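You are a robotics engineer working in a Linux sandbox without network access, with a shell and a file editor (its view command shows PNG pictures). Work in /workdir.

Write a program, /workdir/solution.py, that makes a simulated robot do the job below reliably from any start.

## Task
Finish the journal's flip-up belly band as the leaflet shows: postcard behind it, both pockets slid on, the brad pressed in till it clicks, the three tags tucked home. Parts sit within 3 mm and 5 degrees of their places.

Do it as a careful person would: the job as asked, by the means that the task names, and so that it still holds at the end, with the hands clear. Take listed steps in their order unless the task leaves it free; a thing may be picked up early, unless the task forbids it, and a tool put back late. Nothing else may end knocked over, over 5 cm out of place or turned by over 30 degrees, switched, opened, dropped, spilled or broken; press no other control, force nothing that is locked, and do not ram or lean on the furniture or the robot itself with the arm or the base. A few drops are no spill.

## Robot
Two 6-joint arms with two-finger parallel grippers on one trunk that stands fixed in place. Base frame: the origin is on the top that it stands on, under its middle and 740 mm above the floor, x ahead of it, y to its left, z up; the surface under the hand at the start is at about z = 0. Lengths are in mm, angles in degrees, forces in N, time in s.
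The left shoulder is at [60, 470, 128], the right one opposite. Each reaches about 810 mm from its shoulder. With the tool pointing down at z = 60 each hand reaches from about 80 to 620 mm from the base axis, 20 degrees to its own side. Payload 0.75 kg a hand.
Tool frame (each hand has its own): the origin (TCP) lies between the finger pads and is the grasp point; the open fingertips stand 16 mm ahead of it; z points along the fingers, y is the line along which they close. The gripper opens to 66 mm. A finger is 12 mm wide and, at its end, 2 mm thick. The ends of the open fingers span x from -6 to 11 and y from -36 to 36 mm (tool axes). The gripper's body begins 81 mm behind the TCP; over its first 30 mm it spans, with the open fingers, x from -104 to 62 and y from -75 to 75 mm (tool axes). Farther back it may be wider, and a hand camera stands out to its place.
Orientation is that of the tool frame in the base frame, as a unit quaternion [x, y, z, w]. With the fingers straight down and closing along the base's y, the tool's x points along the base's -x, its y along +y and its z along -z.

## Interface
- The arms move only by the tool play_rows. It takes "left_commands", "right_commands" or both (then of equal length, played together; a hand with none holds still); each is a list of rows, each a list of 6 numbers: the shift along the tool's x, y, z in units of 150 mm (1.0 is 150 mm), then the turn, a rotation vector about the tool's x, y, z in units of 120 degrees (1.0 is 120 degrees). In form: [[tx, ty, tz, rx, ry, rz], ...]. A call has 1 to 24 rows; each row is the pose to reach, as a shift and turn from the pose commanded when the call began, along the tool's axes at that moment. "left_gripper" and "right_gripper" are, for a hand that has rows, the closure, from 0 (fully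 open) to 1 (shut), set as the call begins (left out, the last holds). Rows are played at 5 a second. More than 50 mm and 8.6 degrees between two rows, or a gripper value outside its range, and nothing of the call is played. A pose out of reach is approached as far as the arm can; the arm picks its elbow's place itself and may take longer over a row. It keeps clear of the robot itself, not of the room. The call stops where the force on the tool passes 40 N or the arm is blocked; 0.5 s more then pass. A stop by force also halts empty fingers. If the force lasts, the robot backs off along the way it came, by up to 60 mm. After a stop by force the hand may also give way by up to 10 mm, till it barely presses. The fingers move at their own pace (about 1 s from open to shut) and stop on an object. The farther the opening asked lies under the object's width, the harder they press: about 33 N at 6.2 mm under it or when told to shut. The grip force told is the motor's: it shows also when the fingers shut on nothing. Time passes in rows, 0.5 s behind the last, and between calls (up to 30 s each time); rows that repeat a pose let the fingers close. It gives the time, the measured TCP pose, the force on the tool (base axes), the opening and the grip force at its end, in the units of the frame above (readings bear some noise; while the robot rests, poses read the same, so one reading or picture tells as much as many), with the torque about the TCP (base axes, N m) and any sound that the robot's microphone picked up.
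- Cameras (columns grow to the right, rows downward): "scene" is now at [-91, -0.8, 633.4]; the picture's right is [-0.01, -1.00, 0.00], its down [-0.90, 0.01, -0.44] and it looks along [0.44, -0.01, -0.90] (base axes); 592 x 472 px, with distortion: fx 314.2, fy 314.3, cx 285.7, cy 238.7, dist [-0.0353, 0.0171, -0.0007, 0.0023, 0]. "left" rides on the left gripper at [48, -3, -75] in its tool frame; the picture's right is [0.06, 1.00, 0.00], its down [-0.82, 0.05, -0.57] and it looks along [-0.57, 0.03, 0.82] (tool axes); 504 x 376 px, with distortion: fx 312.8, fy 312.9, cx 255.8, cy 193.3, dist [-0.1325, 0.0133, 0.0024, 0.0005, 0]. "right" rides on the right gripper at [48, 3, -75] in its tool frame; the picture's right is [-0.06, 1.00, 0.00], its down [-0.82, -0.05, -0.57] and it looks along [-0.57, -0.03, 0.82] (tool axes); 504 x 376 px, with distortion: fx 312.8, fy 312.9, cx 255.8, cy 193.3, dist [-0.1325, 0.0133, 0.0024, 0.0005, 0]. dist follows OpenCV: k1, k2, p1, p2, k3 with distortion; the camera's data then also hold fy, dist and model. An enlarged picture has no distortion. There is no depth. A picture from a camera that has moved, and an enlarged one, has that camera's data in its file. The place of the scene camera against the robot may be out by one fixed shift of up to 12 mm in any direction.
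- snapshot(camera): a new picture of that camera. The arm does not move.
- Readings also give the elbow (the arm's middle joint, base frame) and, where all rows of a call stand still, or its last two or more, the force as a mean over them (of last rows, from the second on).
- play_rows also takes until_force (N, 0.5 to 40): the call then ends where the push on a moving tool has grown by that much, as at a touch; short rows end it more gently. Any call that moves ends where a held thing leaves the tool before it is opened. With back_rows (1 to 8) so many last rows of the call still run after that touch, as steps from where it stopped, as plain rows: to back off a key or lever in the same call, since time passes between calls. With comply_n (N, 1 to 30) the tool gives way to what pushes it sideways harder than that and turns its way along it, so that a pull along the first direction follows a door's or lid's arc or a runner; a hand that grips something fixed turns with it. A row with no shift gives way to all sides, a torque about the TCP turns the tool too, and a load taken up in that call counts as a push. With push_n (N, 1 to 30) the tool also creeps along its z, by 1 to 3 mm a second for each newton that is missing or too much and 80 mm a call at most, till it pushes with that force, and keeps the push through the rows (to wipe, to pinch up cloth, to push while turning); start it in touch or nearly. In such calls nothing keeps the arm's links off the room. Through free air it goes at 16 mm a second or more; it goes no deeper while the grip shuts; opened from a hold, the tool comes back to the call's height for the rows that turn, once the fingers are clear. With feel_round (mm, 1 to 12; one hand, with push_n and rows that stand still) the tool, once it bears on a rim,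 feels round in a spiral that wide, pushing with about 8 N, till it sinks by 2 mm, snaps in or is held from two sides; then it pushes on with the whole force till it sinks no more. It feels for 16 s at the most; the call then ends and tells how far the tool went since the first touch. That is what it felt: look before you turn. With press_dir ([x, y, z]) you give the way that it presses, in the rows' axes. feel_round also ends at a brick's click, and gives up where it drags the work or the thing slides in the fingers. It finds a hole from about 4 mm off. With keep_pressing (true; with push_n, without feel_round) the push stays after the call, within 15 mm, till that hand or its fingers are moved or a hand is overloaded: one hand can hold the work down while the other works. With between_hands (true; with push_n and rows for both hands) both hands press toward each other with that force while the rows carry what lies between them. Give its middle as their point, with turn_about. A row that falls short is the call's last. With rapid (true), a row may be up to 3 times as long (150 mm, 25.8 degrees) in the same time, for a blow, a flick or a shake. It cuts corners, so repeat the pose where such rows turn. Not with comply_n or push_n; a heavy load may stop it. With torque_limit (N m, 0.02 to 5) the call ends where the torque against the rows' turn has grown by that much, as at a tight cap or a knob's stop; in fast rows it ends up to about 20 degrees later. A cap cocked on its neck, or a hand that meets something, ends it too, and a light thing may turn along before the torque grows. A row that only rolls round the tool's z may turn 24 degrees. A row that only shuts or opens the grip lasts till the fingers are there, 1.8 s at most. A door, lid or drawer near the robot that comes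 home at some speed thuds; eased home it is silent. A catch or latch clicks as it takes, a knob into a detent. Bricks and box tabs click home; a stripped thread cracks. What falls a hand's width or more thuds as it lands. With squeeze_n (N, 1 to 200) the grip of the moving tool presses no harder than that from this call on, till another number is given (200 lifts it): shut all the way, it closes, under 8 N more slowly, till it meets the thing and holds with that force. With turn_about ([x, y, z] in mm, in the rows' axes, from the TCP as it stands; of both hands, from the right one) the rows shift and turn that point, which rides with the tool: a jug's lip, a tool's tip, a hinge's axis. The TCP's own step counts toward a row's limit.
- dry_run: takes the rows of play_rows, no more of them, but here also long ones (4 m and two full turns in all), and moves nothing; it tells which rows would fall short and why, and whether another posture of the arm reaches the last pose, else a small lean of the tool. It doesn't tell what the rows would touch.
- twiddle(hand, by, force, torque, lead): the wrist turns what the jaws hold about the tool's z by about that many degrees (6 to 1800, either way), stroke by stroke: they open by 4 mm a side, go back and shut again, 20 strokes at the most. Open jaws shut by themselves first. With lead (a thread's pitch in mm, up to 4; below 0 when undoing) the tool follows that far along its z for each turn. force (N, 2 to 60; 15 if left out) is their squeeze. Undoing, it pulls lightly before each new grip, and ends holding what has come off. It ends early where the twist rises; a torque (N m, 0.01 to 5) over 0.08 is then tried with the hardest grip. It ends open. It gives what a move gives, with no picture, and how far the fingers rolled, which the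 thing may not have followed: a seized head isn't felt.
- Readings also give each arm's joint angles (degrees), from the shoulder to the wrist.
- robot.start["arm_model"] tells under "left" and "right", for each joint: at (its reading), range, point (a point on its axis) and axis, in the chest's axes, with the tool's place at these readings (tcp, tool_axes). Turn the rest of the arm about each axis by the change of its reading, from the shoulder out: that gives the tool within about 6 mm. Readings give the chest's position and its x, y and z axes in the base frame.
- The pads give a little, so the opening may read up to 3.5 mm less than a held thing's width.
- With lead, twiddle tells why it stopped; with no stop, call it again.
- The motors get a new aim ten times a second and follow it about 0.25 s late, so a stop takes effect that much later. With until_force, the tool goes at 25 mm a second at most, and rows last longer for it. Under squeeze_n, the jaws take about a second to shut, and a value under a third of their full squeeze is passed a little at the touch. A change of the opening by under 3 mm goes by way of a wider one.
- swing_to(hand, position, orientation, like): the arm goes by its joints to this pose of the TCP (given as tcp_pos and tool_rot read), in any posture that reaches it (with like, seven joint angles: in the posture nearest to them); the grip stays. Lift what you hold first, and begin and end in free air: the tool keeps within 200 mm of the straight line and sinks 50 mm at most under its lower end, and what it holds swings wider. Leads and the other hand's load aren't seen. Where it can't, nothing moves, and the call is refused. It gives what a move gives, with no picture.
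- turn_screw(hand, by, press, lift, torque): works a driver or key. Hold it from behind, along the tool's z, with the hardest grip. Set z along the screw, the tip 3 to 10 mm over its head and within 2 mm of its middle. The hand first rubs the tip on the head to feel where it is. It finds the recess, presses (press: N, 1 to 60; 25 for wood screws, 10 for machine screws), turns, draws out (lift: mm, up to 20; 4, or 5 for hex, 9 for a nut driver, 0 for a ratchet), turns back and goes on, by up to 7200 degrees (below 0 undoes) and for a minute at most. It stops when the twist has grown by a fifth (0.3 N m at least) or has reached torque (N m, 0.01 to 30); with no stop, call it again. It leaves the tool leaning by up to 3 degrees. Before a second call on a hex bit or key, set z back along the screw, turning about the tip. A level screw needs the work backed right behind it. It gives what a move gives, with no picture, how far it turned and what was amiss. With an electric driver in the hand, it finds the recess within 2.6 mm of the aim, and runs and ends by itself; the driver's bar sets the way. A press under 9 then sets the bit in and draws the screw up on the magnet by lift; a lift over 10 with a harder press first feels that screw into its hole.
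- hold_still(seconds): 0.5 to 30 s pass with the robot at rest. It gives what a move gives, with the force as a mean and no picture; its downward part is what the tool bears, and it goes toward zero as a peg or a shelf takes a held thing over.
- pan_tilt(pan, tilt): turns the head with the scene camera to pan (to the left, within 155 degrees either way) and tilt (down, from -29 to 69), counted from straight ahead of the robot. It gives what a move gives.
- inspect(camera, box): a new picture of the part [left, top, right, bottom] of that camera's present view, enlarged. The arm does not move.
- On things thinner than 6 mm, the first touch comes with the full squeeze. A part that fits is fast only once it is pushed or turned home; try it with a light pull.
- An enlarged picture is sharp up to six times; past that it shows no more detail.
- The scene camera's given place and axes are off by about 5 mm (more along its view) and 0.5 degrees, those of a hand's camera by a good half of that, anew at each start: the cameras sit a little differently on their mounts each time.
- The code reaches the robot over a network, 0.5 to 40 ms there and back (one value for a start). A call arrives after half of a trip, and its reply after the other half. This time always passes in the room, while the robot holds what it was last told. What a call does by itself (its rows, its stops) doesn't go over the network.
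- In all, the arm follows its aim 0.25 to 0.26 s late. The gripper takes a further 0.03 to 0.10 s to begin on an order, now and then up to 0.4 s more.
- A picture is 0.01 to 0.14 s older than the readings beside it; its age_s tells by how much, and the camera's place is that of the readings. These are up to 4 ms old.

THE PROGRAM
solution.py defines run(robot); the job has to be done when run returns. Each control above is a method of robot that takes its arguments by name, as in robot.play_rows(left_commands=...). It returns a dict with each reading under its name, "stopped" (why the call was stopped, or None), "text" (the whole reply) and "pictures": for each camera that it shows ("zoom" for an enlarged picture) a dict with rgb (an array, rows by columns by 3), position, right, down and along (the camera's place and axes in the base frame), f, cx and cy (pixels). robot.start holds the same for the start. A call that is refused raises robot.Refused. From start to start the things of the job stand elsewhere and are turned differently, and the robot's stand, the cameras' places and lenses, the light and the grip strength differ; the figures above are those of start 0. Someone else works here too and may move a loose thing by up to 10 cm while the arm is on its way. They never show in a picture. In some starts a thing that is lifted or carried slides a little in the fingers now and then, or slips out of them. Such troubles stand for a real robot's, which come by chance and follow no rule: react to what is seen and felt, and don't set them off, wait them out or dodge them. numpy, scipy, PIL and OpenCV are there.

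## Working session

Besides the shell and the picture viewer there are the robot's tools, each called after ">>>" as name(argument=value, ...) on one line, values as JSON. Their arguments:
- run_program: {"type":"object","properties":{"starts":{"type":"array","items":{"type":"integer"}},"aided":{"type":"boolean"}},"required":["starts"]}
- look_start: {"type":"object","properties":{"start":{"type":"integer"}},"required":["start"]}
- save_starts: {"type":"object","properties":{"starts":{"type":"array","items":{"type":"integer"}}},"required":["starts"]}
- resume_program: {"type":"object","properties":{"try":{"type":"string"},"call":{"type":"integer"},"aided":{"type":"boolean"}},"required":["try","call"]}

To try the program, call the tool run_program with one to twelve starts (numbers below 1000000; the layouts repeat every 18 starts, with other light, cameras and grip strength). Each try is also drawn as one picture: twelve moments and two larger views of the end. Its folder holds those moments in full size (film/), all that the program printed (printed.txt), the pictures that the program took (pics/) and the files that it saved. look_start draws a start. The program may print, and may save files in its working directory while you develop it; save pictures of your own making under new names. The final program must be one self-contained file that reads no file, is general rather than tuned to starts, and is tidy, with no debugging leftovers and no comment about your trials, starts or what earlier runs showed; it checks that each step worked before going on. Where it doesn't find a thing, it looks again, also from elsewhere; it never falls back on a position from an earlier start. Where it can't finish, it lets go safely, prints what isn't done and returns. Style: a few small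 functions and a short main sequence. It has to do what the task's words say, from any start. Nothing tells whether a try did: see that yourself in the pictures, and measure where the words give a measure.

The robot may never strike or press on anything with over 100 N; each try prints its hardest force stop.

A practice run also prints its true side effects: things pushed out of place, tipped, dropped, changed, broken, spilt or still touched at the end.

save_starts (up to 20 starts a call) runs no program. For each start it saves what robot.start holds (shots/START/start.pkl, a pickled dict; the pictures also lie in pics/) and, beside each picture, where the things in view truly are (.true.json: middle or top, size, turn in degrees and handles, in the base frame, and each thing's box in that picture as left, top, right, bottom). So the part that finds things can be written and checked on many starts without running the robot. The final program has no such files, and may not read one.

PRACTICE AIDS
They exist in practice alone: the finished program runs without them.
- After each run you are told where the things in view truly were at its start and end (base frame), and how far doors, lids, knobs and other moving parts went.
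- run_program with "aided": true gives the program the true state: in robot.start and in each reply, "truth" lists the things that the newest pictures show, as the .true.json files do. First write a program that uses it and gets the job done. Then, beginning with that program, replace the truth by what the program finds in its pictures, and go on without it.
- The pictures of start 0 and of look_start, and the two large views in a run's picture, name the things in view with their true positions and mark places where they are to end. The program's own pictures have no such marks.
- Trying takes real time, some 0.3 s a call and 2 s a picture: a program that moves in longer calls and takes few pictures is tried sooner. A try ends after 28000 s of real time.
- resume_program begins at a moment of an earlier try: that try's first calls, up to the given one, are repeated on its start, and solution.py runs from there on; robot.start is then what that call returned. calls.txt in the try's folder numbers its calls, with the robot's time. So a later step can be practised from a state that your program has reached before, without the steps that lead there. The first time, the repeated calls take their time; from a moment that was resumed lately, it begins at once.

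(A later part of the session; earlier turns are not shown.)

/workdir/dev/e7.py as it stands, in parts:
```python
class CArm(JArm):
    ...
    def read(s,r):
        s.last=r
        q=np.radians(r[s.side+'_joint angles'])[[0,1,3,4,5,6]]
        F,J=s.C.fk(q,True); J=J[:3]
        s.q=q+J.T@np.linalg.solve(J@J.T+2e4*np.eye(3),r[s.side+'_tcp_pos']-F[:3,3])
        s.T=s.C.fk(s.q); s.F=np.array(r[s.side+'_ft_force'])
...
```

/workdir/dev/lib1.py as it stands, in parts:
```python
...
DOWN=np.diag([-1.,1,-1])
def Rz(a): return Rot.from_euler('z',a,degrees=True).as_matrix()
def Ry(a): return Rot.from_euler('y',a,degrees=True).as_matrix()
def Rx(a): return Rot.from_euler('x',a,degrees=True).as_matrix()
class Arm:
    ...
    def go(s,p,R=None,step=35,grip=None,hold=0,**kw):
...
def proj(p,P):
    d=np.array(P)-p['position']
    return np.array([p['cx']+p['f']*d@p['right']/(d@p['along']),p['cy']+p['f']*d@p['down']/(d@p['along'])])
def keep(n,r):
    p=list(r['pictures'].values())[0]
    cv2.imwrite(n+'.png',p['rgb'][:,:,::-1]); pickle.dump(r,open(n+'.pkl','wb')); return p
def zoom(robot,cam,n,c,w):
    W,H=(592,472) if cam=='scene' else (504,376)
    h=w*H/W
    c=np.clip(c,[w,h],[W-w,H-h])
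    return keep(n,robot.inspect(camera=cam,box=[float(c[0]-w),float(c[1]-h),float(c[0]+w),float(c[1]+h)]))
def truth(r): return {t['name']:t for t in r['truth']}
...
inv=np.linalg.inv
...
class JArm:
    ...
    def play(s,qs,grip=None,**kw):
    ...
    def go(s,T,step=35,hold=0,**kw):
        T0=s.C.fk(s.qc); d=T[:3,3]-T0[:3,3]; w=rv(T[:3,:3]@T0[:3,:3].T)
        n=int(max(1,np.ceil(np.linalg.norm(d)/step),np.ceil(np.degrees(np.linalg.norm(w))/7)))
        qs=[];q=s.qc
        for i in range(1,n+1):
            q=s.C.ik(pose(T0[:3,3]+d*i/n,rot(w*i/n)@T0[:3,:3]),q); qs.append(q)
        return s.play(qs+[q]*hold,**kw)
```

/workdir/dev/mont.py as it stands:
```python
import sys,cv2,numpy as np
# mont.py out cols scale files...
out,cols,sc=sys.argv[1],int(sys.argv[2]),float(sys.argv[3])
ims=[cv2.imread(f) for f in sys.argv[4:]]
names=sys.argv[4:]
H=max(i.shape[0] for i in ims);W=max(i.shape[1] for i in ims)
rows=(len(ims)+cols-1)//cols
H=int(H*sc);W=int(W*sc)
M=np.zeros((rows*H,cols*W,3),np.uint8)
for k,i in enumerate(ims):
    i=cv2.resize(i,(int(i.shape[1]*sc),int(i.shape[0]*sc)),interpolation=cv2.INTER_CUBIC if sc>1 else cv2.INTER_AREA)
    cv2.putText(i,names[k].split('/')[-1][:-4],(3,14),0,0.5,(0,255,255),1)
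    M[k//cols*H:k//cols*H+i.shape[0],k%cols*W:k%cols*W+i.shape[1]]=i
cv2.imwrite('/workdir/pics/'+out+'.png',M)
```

View /workdir/pics/a.png

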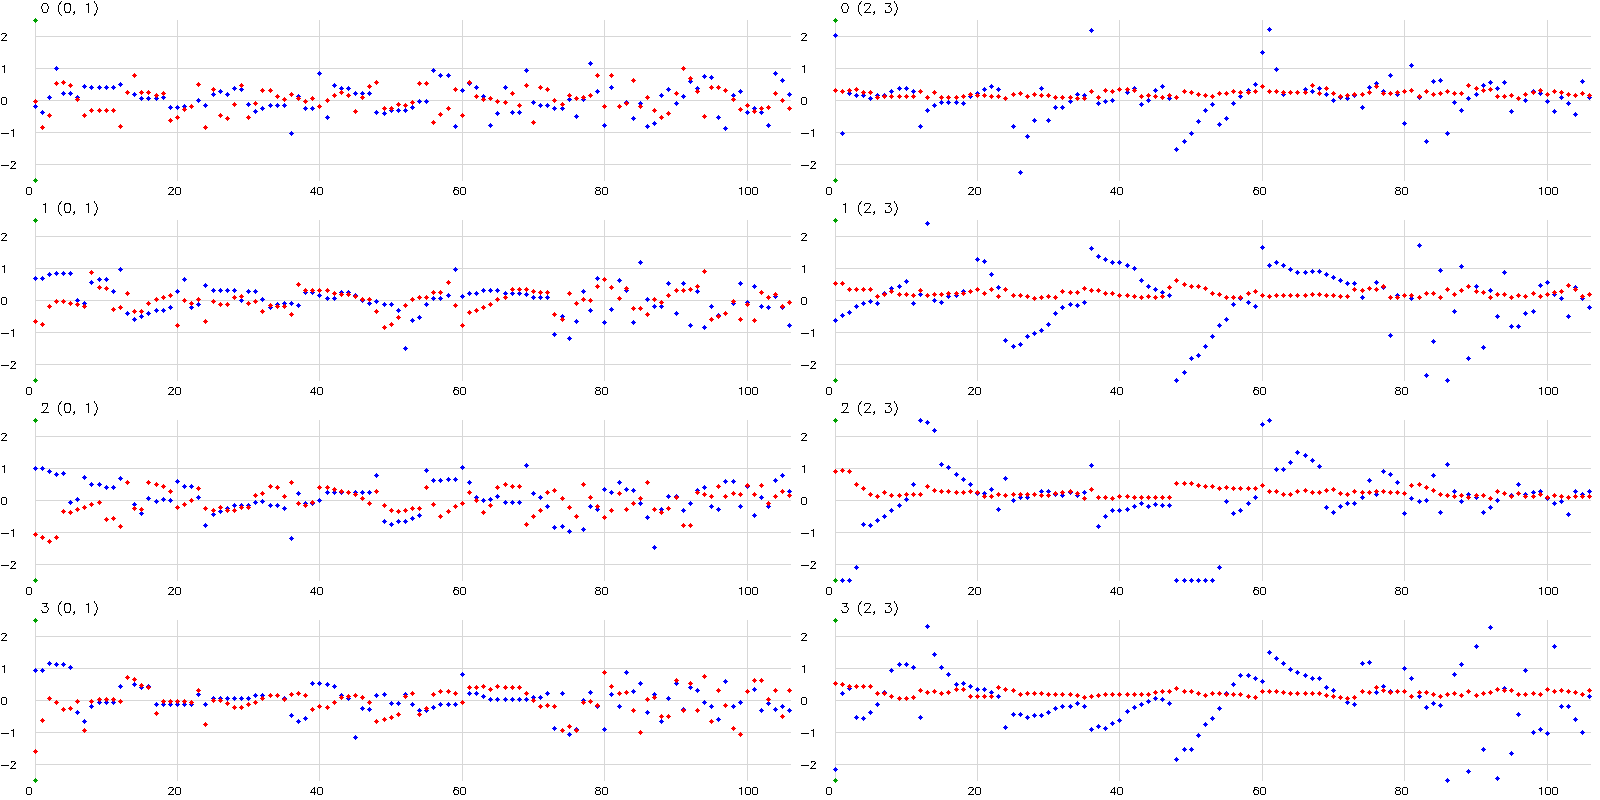

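```bash
mkdir -p /workdir/src; cd /workdir/src; cat > a_geo.py <<'E'
import cv2
import numpy as np
from numpy.linalg import inv, norm
from scipy.spatial.transform import Rotation


# ---------------------------------------------------------------- poses (4 x 4, mm)

def pose(p=(0, 0, 0), R=np.eye(3)):
    T = np.eye(4)
    T[:3, :3], T[:3, 3] = R, p
    return T


def rot(vector):
    return Rotation.from_rotvec(vector).as_matrix()


def at(x=0, y=0, z=0, yaw=0, pitch=0, roll=0):
    return pose((x, y, z), Rotation.from_euler('ZYX', [yaw, pitch, roll], degrees=True).as_matrix())


def apply(T, points):
    return np.asarray(points) @ T[:3, :3].T + T[:3, 3]


def twist(A, B):
    """The shift and the turn (rad), in the outer axes, that take pose A to pose B."""
    return np.r_[B[:3, 3] - A[:3, 3], Rotation.from_matrix(B[:3, :3] @ A[:3, :3].T).as_rotvec()]


def moved(T, by):
    return pose(T[:3, 3] + by[:3], rot(by[3:]) @ T[:3, :3])


def yaw_of(T):
    return np.degrees(np.arctan2(T[1, 0], T[0, 0]))


def tilt_of(T):
    return np.degrees(np.arccos(np.clip(T[2, 2], -1, 1)))


def spread(xy, z, tilt, yaw):
    """Covariance of a pose from its standard deviations in mm and degrees."""
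    return np.diag(np.r_[xy, xy, z, np.radians([tilt, tilt, yaw])] ** 2)
E
cat > b_vis.py <<'E'


# ---------------------------------------------------------------- seeing

class Picture:
    """An undistorted picture, kept as log colours so that light and colour cast cancel at edges."""

    def __init__(self, data, camera):
        self.log = np.log(cv2.GaussianBlur(data['rgb'].astype(np.float32), (0, 0), 0.6) + 12)
        self.f, self.centre, self.camera = data['f'], np.array([data['cx'], data['cy']]), camera

    def pixels(self, points):
        d = apply(inv(self.camera), points)
        return self.centre + self.f * d[..., :2] / np.maximum(d[..., 2:], 1)

    def sample(self, pixels):
        flat = pixels.reshape(len(pixels), -1, 2).astype(np.float32)
        colours = cv2.remap(self.log, flat, None, cv2.INTER_LINEAR, borderValue=(np.nan,) * 3)
        return colours.reshape(*pixels.shape[:-1], 3)


def silhouette(shape, T, eye):
    """The ends of a shape's edge pieces as seen from eye: the lower edge where a side face shows."""
    a, b, up = apply(T, shape[:, :3]), apply(T, shape[:, 3:6]), T[:3, 2]
    facing = (np.cross(b - a, up) * (eye - a)).sum(1) > 0
    drop = np.outer((facing == (up @ (eye - T[:3, 3]) > 0)) * shape[:, 6], up)
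    return a - drop, b - drop


def search(picture, shape, T, reach, turn):
    """Slide and turn a shape in its plane, by up to reach (mm) and turn (degrees); best pose and score."""
    size = norm(shape[:, :2], axis=1).max()
    cell, top, eye = size / 20, T[2, 3] + np.median(shape[:, 2]), picture.camera[:3, 3]
    shifts, margin = int(reach / cell) + 1, 36
    n = 2 * (shifts + margin) + 1
    line = (np.arange(3 * n) - 3 * n // 2) * cell / 3
    x, y = np.meshgrid(T[0, 3] + line, T[1, 3] + line)
    plan = cv2.resize(picture.sample(picture.pixels(np.dstack([x, y, 0 * x + top]))), (n, n),
                      interpolation=cv2.INTER_AREA)
    slopes = {}
    for key in set(map(tuple, shape[:, 7:])):
        gy, gx = np.nan_to_num(np.gradient(cv2.GaussianBlur(plan @ np.float32(key), (3, 3), 0.5)))
        slopes[key] = np.array([gx, gy]) / (np.hypot(gx, gy) + 0.04)
    best, pieces = (-1, T), shape[::len(shape) // 70 + 1]
    for yaw in np.arange(-turn, turn + 1, 4):
        U = moved(T, np.r_[0, 0, 0, 0, 0, np.radians(yaw)])
        a, b = (eye + (p - eye) * (top - eye[2]) / (p[:, 2:] - eye[2]) for p in silhouette(pieces, U, eye))
        cells = np.clip(np.round(((a + b) / 2 - T[:3, 3]) / cell), -margin, margin).astype(int) + margin
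        along = np.float32((b - a) / norm(b - a, axis=1, keepdims=True))
        score = 0
        for (i, j, _), (dx, dy, _), key in zip(cells, along, pieces[:, 7:]):
            gx, gy = slopes[tuple(key)][:, j:j + 2 * shifts + 1, i:i + 2 * shifts + 1]
            score = score + dx * gy - dy * gx
        j, i = np.unravel_index(score.argmax(), score.shape)
        if score[j, i] / len(pieces) > best[0]:
            best = score[j, i] / len(pieces), at((i - shifts) * cell, (j - shifts) * cell) @ U
    return best[::-1]


def find_edges(picture, shape, T, reach):
    """For each edge piece in view: its middle, the plane through the camera in which the picture
    shows its edge (normal and offset), how clear that edge is, and the size of a pixel there."""
    eye, axes = picture.camera[:3, 3], picture.camera[:3, :3]
    a, b = silhouette(shape, T, eye)
    pa, pb = picture.pixels(a), picture.pixels(b)
    limit = np.array(picture.log.shape[1::-1]) - 4
    shown = (np.minimum(pa, pb) > 3).all(1) & (np.maximum(pa, pb) < limit).all(1)
    if not shown.any():
        return np.zeros((0, 9))
    middle, pa, pb, key = (a + b)[shown] / 2, pa[shown], pb[shown], shape[shown, 7:]
    out = (pb - pa)[:, ::-1] * [-1, 1] / norm(pb - pa, axis=1, keepdims=True)
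    out *= np.sign(T[:3, 2] @ (eye - T[:3, 3]))
    pixel = (middle - eye) @ axes[:, 2] / picture.f
    radius = np.clip(reach / pixel, 1.5, 60)
    k = np.arange(-radius.max() - 2, radius.max() + 2, 0.5)
    strip = pa[:, None] + np.linspace(0, 1, 7)[:, None] * (pb - pa)[:, None]
    profile = np.median(picture.sample(strip[:, :, None] + k[:, None] * out[:, None, None]), axis=1)
    step, k = np.nan_to_num(profile[:, :-4] - profile[:, 4:]), k[2:-2]
    strength = np.maximum((step * key[:, None]).sum(2), 0)
    near = np.maximum(1 - 0.6 * (k / radius[:, None]) ** 2, 0) * (abs(k) <= radius[:, None])
    peaks = (strength[:, 1:-1] >= np.maximum(strength[:, :-2], strength[:, 2:])) * (strength * near)[:, 1:-1]
    i = peaks.argmax(1) + 1
    left, peak, right = (strength[np.arange(len(i)), i + d] for d in (-1, 0, 1))
    offset = k[i] + 0.25 * np.clip((right - left) / (2 * peak - left - right + 1e-6), -1, 1)
    found = (pa + pb) / 2 + offset[:, None] * out - picture.centre
    normal = np.c_[out, -(found * out).sum(1) / picture.f] @ axes.T
    return np.c_[middle, normal, normal @ eye, np.clip(peaks.max(1) / 0.06, 0, 1) ** 2, pixel]


def fit(pictures, shape, T, doubt, reach):
    """Fit a shape's pose to the edges in pictures, from pose T with covariance doubt.
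    Returns the pose, the share of the edges in view that bear it out, and its new covariance."""
    start, firmness = T, inv(doubt)
    for r in np.geomspace(reach, min(reach, 0.5), 5):
        edges = np.vstack([find_edges(p, shape, T, r) for p in pictures])
        if len(edges) < 6:
            return start, 0, doubt
        points, normal, offset, clear, pixel = apply(inv(T), edges[:, :3]), edges[:, 3:6], *edges[:, 6:].T
        noise = np.hypot(0.08, 0.4 * pixel)
        for slack in np.geomspace(0.7, 0.25, 5) * r:
            arms = points @ T[:3, :3].T
            miss = offset - ((arms + T[:3, 3]) * normal).sum(1)
            J = np.c_[normal, np.cross(arms, normal)]
            width = np.hypot(slack, 2 * noise)
            weight = clear / (1 + (miss / width) ** 2) ** 2 / (0.5 * width) ** 2
            information = firmness + J.T @ (weight[:, None] * J)
            T = moved(T, np.linalg.solve(information, J.T @ (weight * miss) + firmness @ twist(T, start)))
    return T, np.mean(clear * (abs(miss) < width)), inv(information)
E
cat > c_shapes.py <<'E'


# ---------------------------------------------------------------- the things' outlines

# Colour keys: weights of log red, green and blue that are higher on a thing than around it.
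YELLOW, MAGENTA, BLUE, GREEN = (.5, .5, -1), (.6, -1.2, .6), (-1, 0, 1), (-1, 1, 0)
PALE, BRIGHT, DARK = (-.2, -.1, .7), (.15, .15, .15), (-.15, -.15, -.15)


def outline(corners, top, thickness, key, step=4):
    """Edge pieces of a counter-clockwise polygon; each row: both ends, the thickness, the colour key."""
    rows = []
    for a, b in zip(corners, np.roll(corners, -1, axis=0)):
        cuts = np.linspace(a, b, int(norm(b - a) / step) + 2)
        rows += [np.r_[p, top, q, top, thickness, key] for p, q in zip(cuts, cuts[1:])]
    return np.array(rows)


def box(x0, x1, y0, y1):
    return np.array([(x0, y0), (x1, y0), (x1, y1), (x0, y1)])


def circle(x, y, radius, n=20):
    angles = np.linspace(0, 2 * np.pi, n, endpoint=False)
    return np.c_[np.cos(angles), np.sin(angles)] * radius * (1 + 3.3 / n ** 2) + (x, y)


def mirrored(half):
    return np.array(half + [(x, -y) for x, y in half[::-1]], float)


def placed(shape, T):
    return np.c_[apply(T, shape[:, :3]), apply(T, shape[:, 3:6]), shape[:, 6:]]


def card(corners, key, button_x, button_key):
    return np.vstack([outline(corners, 1.5, 1.5, key), outline(circle(button_x, 0, 7.4), 10.3, 8.8, button_key)])


TAG = mirrored([(38, 11.5), (28, 21.5), (-34, 21.5), (-38, 17.5)])
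SHAPES = {
    'postcard': card(box(-52, 52, -35, 35), YELLOW, -42, DARK),
    'rose pocket': outline(box(-28.5, 18.5, -27.5, 27.5), 9.8, 0, MAGENTA, 3),
    'blue pocket': outline(box(-28.5, 18.5, -27.5, 27.5), 9.8, 0, BLUE, 3),
    'kraft tag': card(TAG, YELLOW, 28, PALE),
    'striped tag': card(TAG, GREEN, 28, GREEN),
    'dotted tag': card(TAG, MAGENTA, 28, YELLOW),
    'brad': outline(circle(0, 0, 8), 18, 8, YELLOW),
    'journal': np.vstack([outline(box(3.55, 116.5, -114, 114), 24, 0, PALE, 6),
                          outline(box(-116.5, -3.55, -114, 114), 24, 0, BRIGHT, 6),
                          outline(box(-89.8, -42.8, -87.5, -32.5), 28, 0, GREEN)]),
}
BAND = placed(outline(mirrored([(112, 6), (100.5, 13.8), (-106, 13.8)]), 29.3, 1.6, YELLOW), at(60, yaw=-90))
E
cat > ../dev/t.py <<'E'
import pickle,glob,sys,time
for f in ('a_geo','b_vis','c_shapes'): exec(open(f'/workdir/src/{f}.py').read())
np.set_printoptions(precision=2,suppress=True,linewidth=200)
TN={'postcard':'fern postcard','rose pocket':'rose pocket','blue pocket':'blue pocket','kraft tag':'kraft button tag','striped tag':'striped button tag','dotted tag':'dotted button tag','brad':'brass brad','journal':'open journal'}
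def cam(d): return pose(d['position'],Rotation.from_matrix(np.array([d['right'],d['down'],d['along']]).T).as_matrix())
def load(f):
    r=pickle.load(open(f,'rb')); d=list(r['pictures'].values())[0]; p=Picture(d,cam(d)); p.rgb=d['rgb']; return p,r
def true_pose(r,n):
    t=[t for t in r['truth'] if t['name']==TN[n]]
    if t: t=t[0]; return at(*t['centre'][:2],t['foot_top_z'][0],t.get('yaw',0))
def draw(p,items,sc=1):
    im=cv2.resize(p.rgb[:,:,::-1],None,fx=sc,fy=sc,interpolation=cv2.INTER_CUBIC)
    for shape,T in items:
        a,b=silhouette(shape,T,p.camera[:3,3]); u=np.clip((p.pixels((a+b)/2)+.5)*sc-.5,-999,9999)
        for x in u: cv2.circle(im,tuple(np.round(x*16).astype(int).tolist()),16,(0,255,0),-1,cv2.LINE_AA,4)
    return im
def sheet(ims,cols,n='a'):
    H=max(i.shape[0] for i in ims);W=max(i.shape[1] for i in ims)
    ims=[np.pad(i,((0,H-i.shape[0]),(0,W-i.shape[1]),(0,0))) for i in ims]; ims+=[ims[0]*0]*(-len(ims)%cols)
    cv2.imwrite(f'/workdir/pics/{n}.png',np.vstack([np.hstack(ims[i:i+cols]) for i in range(0,len(ims),cols)]))
def desc(T): return np.r_[T[:3,3],Rotation.from_matrix(T[:3,:3]).as_euler('ZYX',degrees=True)]
E
cd ../dev; cat > t1.py <<'E'
exec(open('t.py').read())
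ims=[]
for s in range(18):
    o=f'{s:2d}';
    for n in SHAPES:
        p,r=load(f'../surv/{"jour" if n=="journal" else "board"}{s}.pkl'); G=true_pose(r,n)
        t0=time.time()
        T,sc=search(p,SHAPES[n],at(280,50 if n=='journal' else -200,0 if n=='journal' else 10 if n=='brad' else 15),150,0 if n=='brad' else 180)
        T,sup,_=fit([p],SHAPES[n],T,spread(4,10,1,3),10 if n=='journal' else 3)
        e=norm((T-G)[:2,3]); dy=(yaw_of(T)-yaw_of(G)+180)%360-180
        o+=f' |{n[:4]} {sc:.2f} {sup:.2f} {e:3.0f} {dy:4.0f}'
    print(o)
print(time.time()-t0)
E
python t1.py
```

```text
 0 |post 0.60 0.86   6    1 |rose 0.58 0.93  12 -180 |blue 0.83 1.00   9 -180 |kraf 0.57 0.85   5    0 |stri 0.61 0.84  18    1 |dott 0.70 0.87   6  180 |brad 0.72 0.95  86   95 |jour 0.55 0.92   7    0
 1 |post 0.61 0.97  10   -0 |rose 0.55 0.50 151   90 |blue 0.84 1.00  11   -0 |kraf 0.62 0.78  13   -0 |stri 0.60 0.91   4   -1 |dott 0.70 0.80   8  180 |brad 0.66 0.85  88   90 |jour 0.54 0.91   9    0
 2 |post 0.62 0.95   6   -0 |rose 0.58 0.93  16  179 |blue 0.84 1.00  13  180 |kraf 0.59 0.94   6   -0 |stri 0.61 0.79  12    0 |dott 0.71 0.82   4  179 |brad 0.70 0.95  84   90 |jour 0.47 0.91   5   -1
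 3 |post 0.57 0.95   4   -0 |rose 0.58 0.92  16 -180 |blue 0.84 0.99   5   -0 |kraf 0.56 0.84   5   -0 |stri 0.60 0.81   8   -1 |dott 0.70 0.84   6  180 |brad 0.72 0.95  88  118 |jour 0.55 0.67   6    0
 4 |post 0.63 0.90   8    0 |rose 0.57 0.93  21  180 |blue 0.84 1.00   9   -0 |kraf 0.62 0.87   9    0 |stri 0.57 0.73   8   -0 |dott 0.69 0.86   8  180 |brad 0.66 0.80  95   85 |jour 0.50 0.90   8   -0
 5 |post 0.62 0.98   1    0 |rose 0.58 0.93   7   -0 |blue 0.84 1.00   3   -0 |kraf 0.63 0.92   1    0 |stri 0.60 0.79   7   -0 |dott 0.74 0.87   5  180 |brad 0.70 0.90  88   88 |jour 0.50 0.92   2    0
 6 |post 0.61 0.85  13   -0 |rose 0.59 0.94  27 -180 |blue 0.84 0.99  23 -180 |kraf 0.60 0.91  15    0 |stri 0.60 0.75   6    1 |dott 0.73 0.87  12  180 |brad 0.71 0.95  80   90 |jour 0.49 0.91  18   -0
 7 |post 0.59 0.85   4   -1 |rose 0.59 0.94  17 -180 |blue 0.84 1.00  16  180 |kraf 0.56 0.91   6   -0 |stri 0.61 0.82  12    1 |dott 0.71 0.87   2  179 |brad 0.72 0.90  88 -175 |jour 0.51 0.90   6    0
 8 |post 0.61 0.86  10   -0 |rose 0.60 0.93  15  180 |blue 0.85 1.00   5   -0 |kraf 0.60 0.91   6   -0 |stri 0.60 0.78  17    1 |dott 0.72 0.81   8  180 |brad 0.72 0.90  94   88 |jour 0.56 0.91   5   -0
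 9 |post 0.58 0.72   8   -1 |rose 0.60 0.66 159  -90 |blue 0.83 0.99   1   -0 |kraf 0.53 0.77  11    1 |stri 0.59 0.90  11   -1 |dott 0.68 0.86   6  180 |brad 0.72 0.95 102  -69 |jour 0.57 0.90   2    0
10 |post 0.64 0.98   9    0 |rose 0.57 0.91  18  180 |blue 0.85 0.99  12   -0 |kraf 0.61 0.89   9    0 |stri 0.61 0.79   6   -0 |dott 0.72 0.86   7  180 |brad 0.69 0.95  51  -65 |jour 0.49 0.91  10    0
11 |post 0.64 0.97   3    1 |rose 0.59 0.93   8    1 |blue 0.85 1.00   5    0 |kraf 0.61 0.90   5    1 |stri 0.61 0.88   6    0 |dott 0.73 0.89   3 -180 |brad 0.72 0.95  91   92 |jour 0.52 0.90   4    0
12 |post 0.61 0.85   9   -1 |rose 0.60 0.94  15  180 |blue 0.84 1.00   7   -0 |kraf 0.55 0.88   7   -0 |stri 0.60 0.86  20    1 |dott 0.73 0.87   9  179 |brad 0.72 0.90  97   94 |jour 0.55 0.92   6   -0
13 |post 0.60 0.96   4    1 |rose 0.58 0.92   2    0 |blue 0.84 1.00   2    0 |kraf 0.59 0.91   4    0 |stri 0.60 0.87  11   -0 |dott 0.74 0.87   6 -180 |brad 0.69 0.85  92   95 |jour 0.50 0.91   4   -0
14 |post 0.62 0.85   2   -0 |rose 0.57 0.93  17 -180 |blue 0.84 1.00   7    0 |kraf 0.61 0.91   5    1 |stri 0.61 0.81  13    1 |dott 0.71 0.86   2 -180 |brad 0.71 0.90  86   17 |jour 0.52 0.92   5    1
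15 |post 0.63 0.88   1   -1 |rose 0.59 0.93  18  180 |blue 0.84 1.00   7   -0 |kraf 0.56 0.86   4    0 |stri 0.60 0.82  14    1 |dott 0.69 0.85   2  180 |brad 0.71 0.90  90   94 |jour 0.53 0.91   5    0
16 |post 0.62 0.93   6    0 |rose 0.58 0.92   2   -0 |blue 0.84 1.00  11  180 |kraf 0.60 0.91   5   -0 |stri 0.60 0.78  12   -0 |dott 0.75 0.85  10  180 |brad 0.70 0.85  72  138 |jour 0.49 0.91   7   -0
17 |post 0.60 0.96   9    0 |rose 0.60 0.93   5  180 |blue 0.84 0.99   4  180 |kraf 0.56 0.89   8   -0 |stri 0.60 0.82  15   -0 |dott 0.70 0.86  13  180 |brad 0.72 0.90  90   91 |jour 0.53 0.90   9   -0
0.17050409317016602
```

```bash
cd /workdir/dev; sed -n '/^class CArm/,/^def run/p' e7.py | sed '$d' > carm.py; cat > e8.py <<'E'
def run(robot):
    L,R=CArm(robot,'left'),CArm(robot,'right')
    L.go(pose(L.T[:3,3]*[1,1,0]+[0,0,290],DOWN)); L.go(pose([200,420,280],DOWN))
    R.go(pose([250,-420,300],DOWN))
    robot.pan_tilt(pan=0,tilt=58)
    r=robot.snapshot(camera='scene'); p=keep('s',r); t=truth(r)
    c=np.array(t['open journal']['centre']); J=pose([*c[:2],0],Rz(t['open journal']['yaw']))
    zoom(robot,'scene','sj',proj(p,c),p['f']*.33); zoom(robot,'scene','sb',proj(p,t['ephemera board']['centre']),p['f']*.25)
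    zoom(robot,'scene','sa',proj(p,[270,-60,0]),p['f']*.55)
    n=0
    def view(A,P,Rt):
        nonlocal n
        A.go(pose(P,Rt),hold=2)
        for i in range(2): A.step(pose(P,Rt),.1,.4,2)
        keep(f'v{n:02d}',robot.inspect(camera=A.side,box=[0,0,504,376])); n+=1
    def fingers(A):
        for g in (0,.5,.8):
            A.play([A.qc]*7,grip=g)
            h=33*(1-g)
            for s in (-1,1): keep(f'f{A.side[0]}{int(g*10)}{"ab"[s>0]}',robot.inspect(camera=A.side,box=[255+s*h*3-50,105,255+s*h*3+50,180]))
        A.play([A.qc]*7,grip=0)
    b=np.array(t['ephemera board']['centre'])*[1,1,0]
    for d,Rt in [((-70,0,110),DOWN),((0,0,110),DOWN),((60,0,110),DOWN),((0,40,70),DOWN),((0,-30,110),Rz(-40)@DOWN),((-20,0,110),Rx(25)@DOWN)]: view(R,b+d,Rt)
    w=lambda u,v,z:(J@[u,v,z,1])[:3]
    for P,Rt in [((60,-120,110),DOWN),((60,-120,70),DOWN),((60,-60,70),DOWN),((60,-20,70),DOWN),((20,-20,110),DOWN),((60,-60,110),Rz(-40)@DOWN),((60,-60,110),Rz(40)@DOWN),((60,-60,110),Ry(20)@DOWN),((0,-60,110),Rx(25)@DOWN),((60,-60,90),DOWN)]: view(R,w(*P),Rt)
    fingers(R)
    R.go(pose([200,-100,150],DOWN)); R.go(pose([250,-420,300],DOWN))
    for P,Rt in [((-110,-60,130),DOWN),((-110,-60,70),DOWN),((-60,-100,90),DOWN),((-60,-60,110),Rx(-25)@DOWN),((0,-60,110),DOWN),((-60,-20,90),DOWN)]: view(L,w(*P),Rt)
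    fingers(L)
E
cat lib1.py carm.py e8.py > ../solution.py
```

```text
(no output)
```

>>> run_program(starts=[0,5,13], aided=true)

```text
start 0: the program ran to its end; ended at 112 s after 118 calls; force stops 0; side effects: none; picture: runs/017_start0/film.png
truly, at the start (base frame, mm): open journal middle [281.0, 88.0, 14.0], turned -102.0 degrees; fern postcard middle [219.0, -160.0, 20.0], turned -95.0 degrees; rose pocket middle [383.0, -143.0, 20.0], turned -95.0 degrees; blue pocket middle [303.0, -136.0, 20.0], turned -95.0 degrees; kraft button tag middle [388.0, -249.0, 20.0], turned -95.0 degrees; striped button tag middle [330.0, -244.0, 20.0], turned -95.0 degrees; dotted button tag middle [273.0, -239.0, 20.0], turned -95.0 degrees; brass brad middle [200.0, -258.0, 20.0], turned -95.0 degrees; belly band middle [382.0, 5.0, 132.0], turned to 97.0 degrees (shut 0.0, open 150.0); belly band leaflet middle [571.0, 194.0, 133.0], turned -93.0 degrees; ephemera board middle [298.0, -196.0, 10.0], turned -95.0 degrees
truly, at the end (base frame, mm): open journal middle [281.0, 88.0, 14.0], turned -102.0 degrees; fern postcard middle [219.0, -160.0, 20.0], turned -95.0 degrees; rose pocket middle [383.0, -143.0, 20.0], turned -95.0 degrees; blue pocket middle [303.0, -136.0, 20.0], turned -95.0 degrees; kraft button tag middle [388.0, -249.0, 20.0], turned -95.0 degrees; striped button tag middle [330.0, -244.0, 20.0], turned -95.0 degrees; dotted button tag middle [273.0, -239.0, 20.0], turned -95.0 degrees; brass brad middle [200.0, -258.0, 20.0], turned -95.0 degrees; belly band middle [382.0, 5.0, 132.0], turned to 97.0 degrees (shut 0.0, open 150.0); belly band leaflet middle [571.0, 194.0, 133.0], turned -93.0 degrees; ephemera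 board middle [298.0, -196.0, 10.0], turned -95.0 degrees; pink toddler t-shirt middle [338.0, 555.0, 23.0]
truly, parts that move: belly band turns from 0 (shut) to 150 (open) degrees: 97 at the start, 97 to 97 on the way, 97 at the end

start 5: the program ran to its end; ended at 112 s after 118 calls; force stops 0; side effects: none; picture: runs/017_start5/film.png
truly, at the start (base frame, mm): open journal middle [219.0, 80.0, 14.0], turned -98.0 degrees; fern postcard middle [175.0, -182.0, 20.0], turned -88.0 degrees; rose pocket middle [336.0, -146.0, 20.0], turned -88.0 degrees; blue pocket middle [256.0, -149.0, 20.0], turned -88.0 degrees; kraft button tag middle [353.0, -251.0, 20.0], turned -88.0 degrees; striped button tag middle [295.0, -253.0, 20.0], turned -88.0 degrees; dotted button tag middle [237.0, -255.0, 20.0], turned -88.0 degrees; brass brad middle [167.0, -282.0, 20.0], turned -88.0 degrees; belly band middle [326.0, 5.0, 132.0], turned to 97.0 degrees (shut 0.0, open 150.0); ephemera board middle [258.0, -209.0, 10.0], turned -88.0 degrees; belly band leaflet middle [502.0, 242.0, 133.0], turned -88.0 degrees
truly, at the end (base frame, mm): open journal middle [219.0, 80.0, 14.0], turned -98.0 degrees; fern postcard middle [175.0, -182.0, 20.0], turned -88.0 degrees; rose pocket middle [336.0, -146.0, 20.0], turned -88.0 degrees; blue pocket middle [256.0, -149.0, 20.0], turned -88.0 degrees; kraft button tag middle [353.0, -251.0, 20.0], turned -88.0 degrees; striped button tag middle [295.0, -253.0, 20.0], turned -88.0 degrees; dotted button tag middle [237.0, -255.0, 20.0], turned -88.0 degrees; brass brad middle [167.0, -282.0, 20.0], turned -88.0 degrees; belly band middle [326.0, 5.0, 132.0], turned to 97.0 degrees (shut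 0.0, open 150.0); belly band leaflet middle [502.0, 242.0, 133.0], turned -88.0 degrees; ephemera board middle [258.0, -209.0, 10.0], turned -88.0 degrees; pink toddler t-shirt middle [288.0, 556.0, 23.0]
truly, parts that move: belly band turns from 0 (shut) to 150 (open) degrees: 97 at the start, 97 to 97 on the way, 97 at the end

start 13: the program ran to its end; ended at 115 s after 118 calls; force stops 0; side effects: none; picture: runs/017_start13/film.png
truly, at the start (base frame, mm): open journal middle [221.0, 95.0, 14.0], turned -82.0 degrees; fern postcard middle [169.0, -157.0, 20.0], turned -95.0 degrees; rose pocket middle [333.0, -140.0, 20.0], turned -95.0 degrees; blue pocket middle [253.0, -133.0, 20.0], turned -95.0 degrees; kraft button tag middle [338.0, -246.0, 20.0], turned -95.0 degrees; striped button tag middle [281.0, -241.0, 20.0], turned -95.0 degrees; dotted button tag middle [223.0, -236.0, 20.0], turned -95.0 degrees; brass brad middle [150.0, -255.0, 20.0], turned -95.0 degrees; belly band middle [345.0, 50.0, 132.0], turned to 97.0 degrees (shut 0.0, open 150.0); belly band leaflet middle [514.0, 176.0, 133.0], turned -94.0 degrees; ephemera board middle [248.0, -193.0, 10.0], turned -95.0 degrees
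truly, at the end (base frame, mm): open journal middle [221.0, 95.0, 14.0], turned -82.0 degrees; fern postcard middle [169.0, -157.0, 20.0], turned -95.0 degrees; rose pocket middle [333.0, -140.0, 20.0], turned -95.0 degrees; blue pocket middle [253.0, -133.0, 20.0], turned -95.0 degrees; kraft button tag middle [338.0, -246.0, 20.0], turned -95.0 degrees; striped button tag middle [281.0, -241.0, 20.0], turned -95.0 degrees; dotted button tag middle [223.0, -236.0, 20.0], turned -95.0 degrees; brass brad middle [150.0, -255.0, 20.0], turned -95.0 degrees; belly band middle [345.0, 50.0, 132.0], turned to 97.0 degrees (shut 0.0, open 150.0); belly band leaflet middle [514.0, 176.0, 133.0], turned -94.0 degrees; ephemera board middle [248.0, -193.0, 10.0], turned -95.0 degrees; pink toddler t-shirt middle [288.0, 556.0, 23.0]
truly, parts that move: belly band turns from 0 (shut) to 150 (open) degrees: 97 at the start, 97 to 97 on the way, 97 at the end
```

```bash
cd /workdir; r=runs/017_start0; python dev/mont.py a 6 0.62 $r/fr*.png $r/fl*.png
```

```text
(no output)
```

View /workdir/pics/a.png

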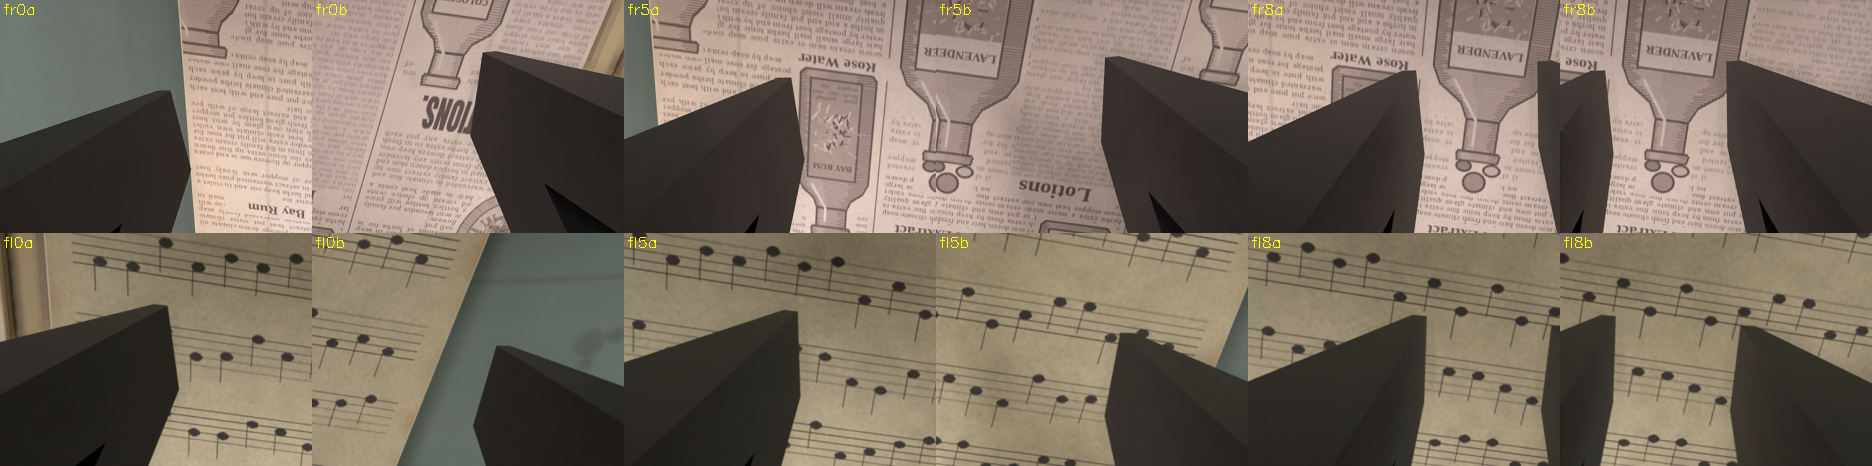

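```bash
cd /workdir/dev; cat > t2.py <<'E'
exec(open('t.py').read())
from scipy.optimize import least_squares
def tool(r,s): return pose(r[s+'_tcp_pos'],Rotation.from_quat(r[s+'_tool_rot']).as_matrix())
def corners(p,sg):
    g=cv2.GaussianBlur(p.rgb.astype(np.float32).mean(2),(0,0),1); 
    m=cv2.morphologyEx((g<72).astype(np.uint8),cv2.MORPH_OPEN,np.ones((7,7)))
    n,lab=cv2.connectedComponents(m); m=(lab==lab[300,170 if sg<0 else 400]).astype(np.uint8)
    c=max(cv2.findContours(m,cv2.RETR_EXTERNAL,cv2.CHAIN_APPROX_NONE)[0],key=len)
    return cv2.approxPolyDP(c,2.0,True)[:,0]
for s in (0,5,13):
  for side in('right','left'):
    obs=[]
    for g in (0,5,8):
      for sg in(-1,1):
        p,r=load(f'../runs/017_start{s}/f{side[0]}{g}{"ab"[sg>0]}.pkl')
        c=corners(p,sg); C=inv(tool(r,side))@p.camera
        if s==0 and side=='right': print(r[side+'_grip_width'],c.tolist())
    print(s,side,C[:3].ravel().round(3))
E
python t2.py; python - <<'E'
import pickle
st=pickle.load(open('/workdir/shots/0/start.pkl','rb')); print({k:(v if k!='rgb' else 0) for k,v in st['pictures']['right'].items()})
r=pickle.load(open('/workdir/runs/017_start0/fr0a.pkl','rb')); print(list(r)); print({k:(v if k!='rgb' else 0) for k,v in r['pictures']['zoom'].items()})
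E
```

```text
{'position': array([ 257.6, -283.7,  413.3]), 'right': array([ 0.0563,  0.9984, -0.0054]), 'down': array([ 0.8211, -0.0432,  0.5692]), 'along': array([ 0.568 , -0.0365, -0.8221]), 'f': 312.8, 'cx': 255.8, 'cy': 193.3, 'fy': 312.9, 'dist': array([-0.1325,  0.0133,  0.0024,  0.0005,  0.    ]), 'model': 'radial', 'age_s': 0.038, 'rgb': 0}
['stopped', 'text', '4.71 times; it has an f, cx and cy of its own', 'truth', 'pictures']
{'position': array([163.2,  45.4, 164.8]), 'right': array([ 0.0636,  0.998 , -0.002 ]), 'down': array([ 0.816 , -0.0509,  0.5758]), 'along': array([ 0.5746, -0.0383, -0.8176]), 'f': 1474.3, 'cx': 739.6, 'cy': 438.2, 'age_s': 0.038, 'rgb': 0}Traceback (most recent call last):
  File "/workdir/dev/t2.py", line 16, in <module>
    c=corners(p,sg); C=inv(tool(r,side))@p.camera
                           ~~~~^^^^^^^^
  File "/workdir/dev/t2.py", line 3, in tool
    def tool(r,s): return pose(r[s+'_tcp_pos'],Rotation.from_quat(r[s+'_tool_rot']).as_matrix())
                               ~^^^^^^^^^^^^^^
KeyError: 'right_tcp_pos'
```

```bash
cd /workdir/dev; cat >> t.py <<'E'
def tool(r,s): return pose(r[s+'_tcp_pos'],Rotation.from_quat(r[s+'_tool_rot']).as_matrix())
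def mounts():
    o={}
    for side in('left','right'):
        Cs=[inv(tool(st,side))@cam(st['pictures'][side]) for st in (pickle.load(open(f'/workdir/shots/{s}/start.pkl','rb')) for s in range(18))]
        o[side]=pose(np.mean([C[:3,3] for C in Cs],0),Rotation.from_matrix([C[:3,:3] for C in Cs]).mean().as_matrix()); o[side+'_sd']=np.std([twist(o[side],C) for C in Cs],0)
    return o
E
cat > t2.py <<'E'
exec(open('t.py').read())
from scipy.optimize import least_squares
M=mounts(); np.set_printoptions(precision=3); print(M)
def corners(p,sg):
    g=cv2.GaussianBlur(p.rgb.astype(np.float32).mean(2),(0,0),1); 
    m=cv2.morphologyEx((g<78).astype(np.uint8),cv2.MORPH_OPEN,np.ones((5,5)))
    n,lab=cv2.connectedComponents(m); m=(lab==lab[300,170 if sg<0 else 400]).astype(np.uint8)
    c=max(cv2.findContours(m,cv2.RETR_EXTERNAL,cv2.CHAIN_APPROX_NONE)[0],key=len)
    return cv2.approxPolyDP(c,2.0,True)[:,0]
for s in (0,):
  for side in('right','left'):
    for g in (0,5,8):
      for sg in(-1,1):
        p,r=load(f'../runs/017_start{s}/f{side[0]}{g}{"ab"[sg>0]}.pkl')
        c=corners(p,sg); print(side,g,sg,[x for x in c.tolist() if 5<x[1]<370 and 5<x[0]<498][:7])
E
python t2.py
```

```text
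{'left': array([[  0.06 ,  -0.817,  -0.574,  47.452],
       [  0.998,   0.049,   0.035,  -2.891],
       [ -0.   ,  -0.575,   0.818, -75.507],
       [  0.   ,   0.   ,   0.   ,   1.   ]]), 'left_sd': array([0.497, 0.492, 0.137, 0.001, 0.002, 0.001]), 'right': array([[ -0.06 ,  -0.817,  -0.574,  47.444],
       [  0.998,  -0.05 ,  -0.034,   2.912],
       [ -0.001,  -0.575,   0.818, -74.266],
       [  0.   ,   0.   ,   0.   ,   1.   ]]), 'right_sd': array([0.845, 0.752, 0.211, 0.001, 0.002, 0.001])}
right 0 -1 [[275, 146], [254, 146], [307, 271]]
right 0 1 [[277, 85], [256, 217], [301, 84]]
right 5 -1 [[269, 127], [245, 127], [290, 260]]
right 5 1 [[274, 93], [267, 230], [299, 92]]
right 8 -1 [[270, 115], [248, 115], [283, 253]]
right 8 1 [[269, 100], [271, 237], [298, 100]]
left 0 -1 [[15, 171], [269, 298], [274, 293], [275, 283], [288, 253], [270, 118], [247, 115]]
left 0 1 [[297, 183], [260, 308], [321, 182]]
left 5 -1 [[280, 128], [254, 125], [260, 348], [265, 344], [264, 333], [283, 267], [282, 193]]
left 5 1 [[298, 162], [273, 291], [384, 190], [380, 178], [373, 177], [363, 181], [340, 171]]
left 8 -1 [[287, 135], [262, 133], [146, 181], [142, 181], [138, 175], [127, 174], [123, 178]]
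left 8 1 [[292, 149], [275, 284], [345, 166], [326, 154], [313, 150]]
```

```bash
cd /workdir/dev; cat > t2.py <<'E'
exec(open('t.py').read())
from scipy.optimize import least_squares
M=mounts()
def corners(p,sg):
    g=cv2.GaussianBlur(p.rgb.astype(np.float32).mean(2),(0,0),1)
    x0=170 if sg<0 else 400; th=(g[290:310,x0-10:x0+10].mean()+np.percentile(g[:80],60))/2
    m=cv2.morphologyEx((g<th).astype(np.uint8),cv2.MORPH_OPEN,np.ones((5,5)))
    n,lab=cv2.connectedComponents(m); m=(lab==lab[300,x0]).astype(np.uint8)
    c=max(cv2.findContours(m,cv2.RETR_EXTERNAL,cv2.CHAIN_APPROX_NONE)[0],key=len)
    c=cv2.approxPolyDP(c,2.0,True)[:,0]; c=c[(c[:,1]>5)&(c[:,1]<370)&(abs(c[:,0]-280)<70)]
    top=c[c[:,1]<c[:,1].min()+8]; a=top[(top[:,0]*sg).argmin()]
    b=c[norm(c-a-[0,132],axis=1).argmin()]
    return a,b
for s in (0,5,13):
  for side in('right','left'):
    o=''
    for sg in(-1,1):
      obs=[]
      for g in (0,5,8):
        p,r=load(f'../runs/017_start{s}/f{side[0]}{g}{"ab"[sg>0]}.pkl'); p.camera=M[side]
        obs.append((p,33*(1-g/10)*sg,corners(p,sg)))
      for k in (0,1):
        x=least_squares(lambda x:np.concatenate([p.pixels(x+[0,h,0])-c[k] for p,h,c in obs]),[0,0,16],loss='soft_l1')
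        o+=f' {x.x} {abs(x.fun).max():.0f} |'
    print(s,side[0],o)
E
python t2.py
cat > t3.py <<'E'
exec(open('t.py').read())
from kin import Chain
M=mounts()
BOARD=outline(box(-105,105,-125,125),8,0,YELLOW,6)
data=[];ims=[]
for s in (0,5,13):
    st=pickle.load(open(f'../shots/{s}/start.pkl','rb'))
    p,r=load(f'../runs/017_start{s}/sj.pkl'); G=true_pose(r,'journal')
    J,_=search(p,SHAPES['journal'],G,30,8); J,sup,_=fit([p],SHAPES['journal'],J,spread(4,10,1,3),8)
    fix=at(*J[:2,3],0,yaw_of(J))@inv(J); J=fix@J; print(s,'scene fix',desc(fix),desc(J),sup)
    p,r=load(f'../runs/017_start{s}/sb.pkl'); p.camera=fix@p.camera; parts=[]
    for n in list(SHAPES)[:6]:
        T,_=search(p,SHAPES[n],true_pose(r,n)@at(yaw=180*(n in('dotted tag',))),25,4); T,sup,_=fit([p],SHAPES[n],T,spread(4,.3,.1,3),3); parts.append(placed(SHAPES[n],T))
    B=at(*np.vstack(parts)[:,:2].mean(0)); parts=placed(np.vstack(parts),inv(B))
    for i in range(22):
        p,r=load(f'../runs/017_start{s}/v{i:02d}.pkl'); side='right' if i<16 else 'left'
        shape,O=(parts,B) if i<6 else (SHAPES['journal'],J)
        T,sc=search(p,shape,O,40,8); T,sup,C=fit([p],shape,T,spread(8,10,4,3),12); T,sup,C=fit([p],shape,T,spread(3,5,2,2),2)
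        read=p.camera@inv(M[side]); true=O@inv(T)@read; e=twist(read,true)
        print(i,f'{sc:.2f} {sup:.2f}',read[:3,3].round(),e[:3].round(1),np.degrees(e[3:]).round(2)) if s==0 else 0
        data.append(dict(s=s,side=side,read=read,true=true,sup=sup,i=i))
        if s==0 and i in(1,3,7,9,11,14,17,20): ims.append(draw(p,[(shape,T)]))
pickle.dump(data,open('err.pkl','wb')); sheet(ims,4)
E
python t3.py
```

```text
0 r  [ 7.59  1.57 20.23] 1 | [-2.47  1.56 19.89] 6 | [ 8.01  1.33 19.93] 0 | [-2.11  1.28 19.88] 6 |
0 l  [ 7.31  1.76 15.28] 1 | [-2.51  1.85 14.81] 1 | [ 7.08  1.56 14.81] 3 | [-2.32  1.46 14.56] 11 |
5 r  [ 8.11  1.61 16.2 ] 2 | [-1.36  1.6  16.1 ] 11 | [ 7.91  1.43 16.34] 3 | [-1.7   1.15 15.54] 8 |
5 l  [11.12  0.83 15.07] 1 | [ 1.51  1.   14.31] 12 | [10.92  0.67 15.02] 2 | [ 1.29  0.69 15.18] 11 |
13 r  [ 7.58 -1.26 16.97] 3 | [-2.04 -1.29 16.91] 6 | [ 7.74 -1.53 16.71] 1 | [-2.23 -1.65 16.75] 1 |
13 l  [ 9.55 -0.54 14.94] 1 | [-0.35 -0.39 14.83] 3 | [ 9.23 -0.75 15.45] 2 | [-0.8  -0.73 15.23] 6 |
0 scene fix [  0.08   0.06 -15.27  -0.    -0.32   0.27] [ 275.23   84.61    0.   -101.9     0.      0.  ] 0.9561270165263926
0 0.52 0.71 [ 228. -196.  110.] [  2.7 -11.6   3.7] [-4.28 -1.15 -0.56]
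1 0.40 0.72 [ 298. -195.  109.] [  0.9 -10.6   4.2] [-4.41 -0.55 -0.74]
2 0.27 0.74 [ 359. -195.  111.] [  0.  -10.6   3.5] [-4.17  0.07 -0.69]
3 0.31 0.68 [ 301. -155.   72.] [  0.6 -11.1   3.1] [-4.18 -0.7  -0.6 ]
4 0.28 0.75 [ 299. -225.  110.] [  0.4 -10.7   4.9] [-4.3  -0.19 -0.67]
5 0.45 0.62 [ 279. -196.  109.] [-4.5 -9.9 -0.3] [-3.73  1.81  0.75]
6 0.31 0.67 [153.  54. 111.] [  1.5 -12.7   2.7] [-3.48 -2.79 -1.61]
7 0.24 0.27 [152.  54.  71.] [ 63.  -40.4   0.1] [3.41 4.32 8.35]
8 0.19 0.44 [211.  43.  71.] [ 27.5 -24.5  12.9] [-2.    4.54  3.  ]
9 0.16 0.33 [250.  35.  72.] [-20.9 -12.4  -0.6] [1.42 3.35 2.58]
10 0.19 0.68 [257.  73. 103.] [ -3.1 -15.4   1.9] [-3.8  -2.01 -2.71]
11 0.16 0.25 [210.  43. 111.] [-41.2  26.2 -27.6] [-6.7  -6.51 -4.92]
12 0.26 0.67 [209.  43. 110.] [  1.3 -12.4   3. ] [-3.65 -2.28 -1.64]
13 0.23 0.73 [211.  43. 111.] [  0.  -13.2   1. ] [-4.71 -2.06 -0.81]
14 0.29 0.83 [223. 100. 110.] [ -3.6 -12.4  -3.5] [-3.73 -1.19 -0.74]
15 0.18 0.70 [211.  42.  90.] [  0.8 -12.5   3.1] [-3.74 -2.33 -1.45]
16 0.21 0.66 [246. 208. 132.] [-1.8 -0.4  1.9] [ 3.43 -1.33 -4.28]
17 0.19 0.60 [245. 208.  71.] [-1.9 -0.6  2.5] [ 3.48 -0.85 -4.78]
18 0.30 0.72 [196. 169.  90.] [0.4 0.  1.2] [ 2.65 -1.52 -4.63]
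19 0.37 0.74 [236. 160. 111.] [-6.4 -1.7 -2.5] [ 2.61 -1.72 -5.05]
20 0.30 0.70 [224.  99. 112.] [0.1 0.3 0.8] [ 2.66 -1.82 -4.24]
21 0.20 0.61 [274. 150.  89.] [-1.5 -0.4  0.7] [ 3.09 -1.15 -4.38]
5 scene fix [ 0.   -0.   -0.87  0.   -0.38  0.04] [217.05  78.44   0.   -97.9    0.     0.  ] 0.919080756898253
13 scene fix [-0.02  0.   -4.15 -0.    0.2   0.06] [223.19  91.62   0.   -82.3    0.     0.  ] 0.9071435556586209
```

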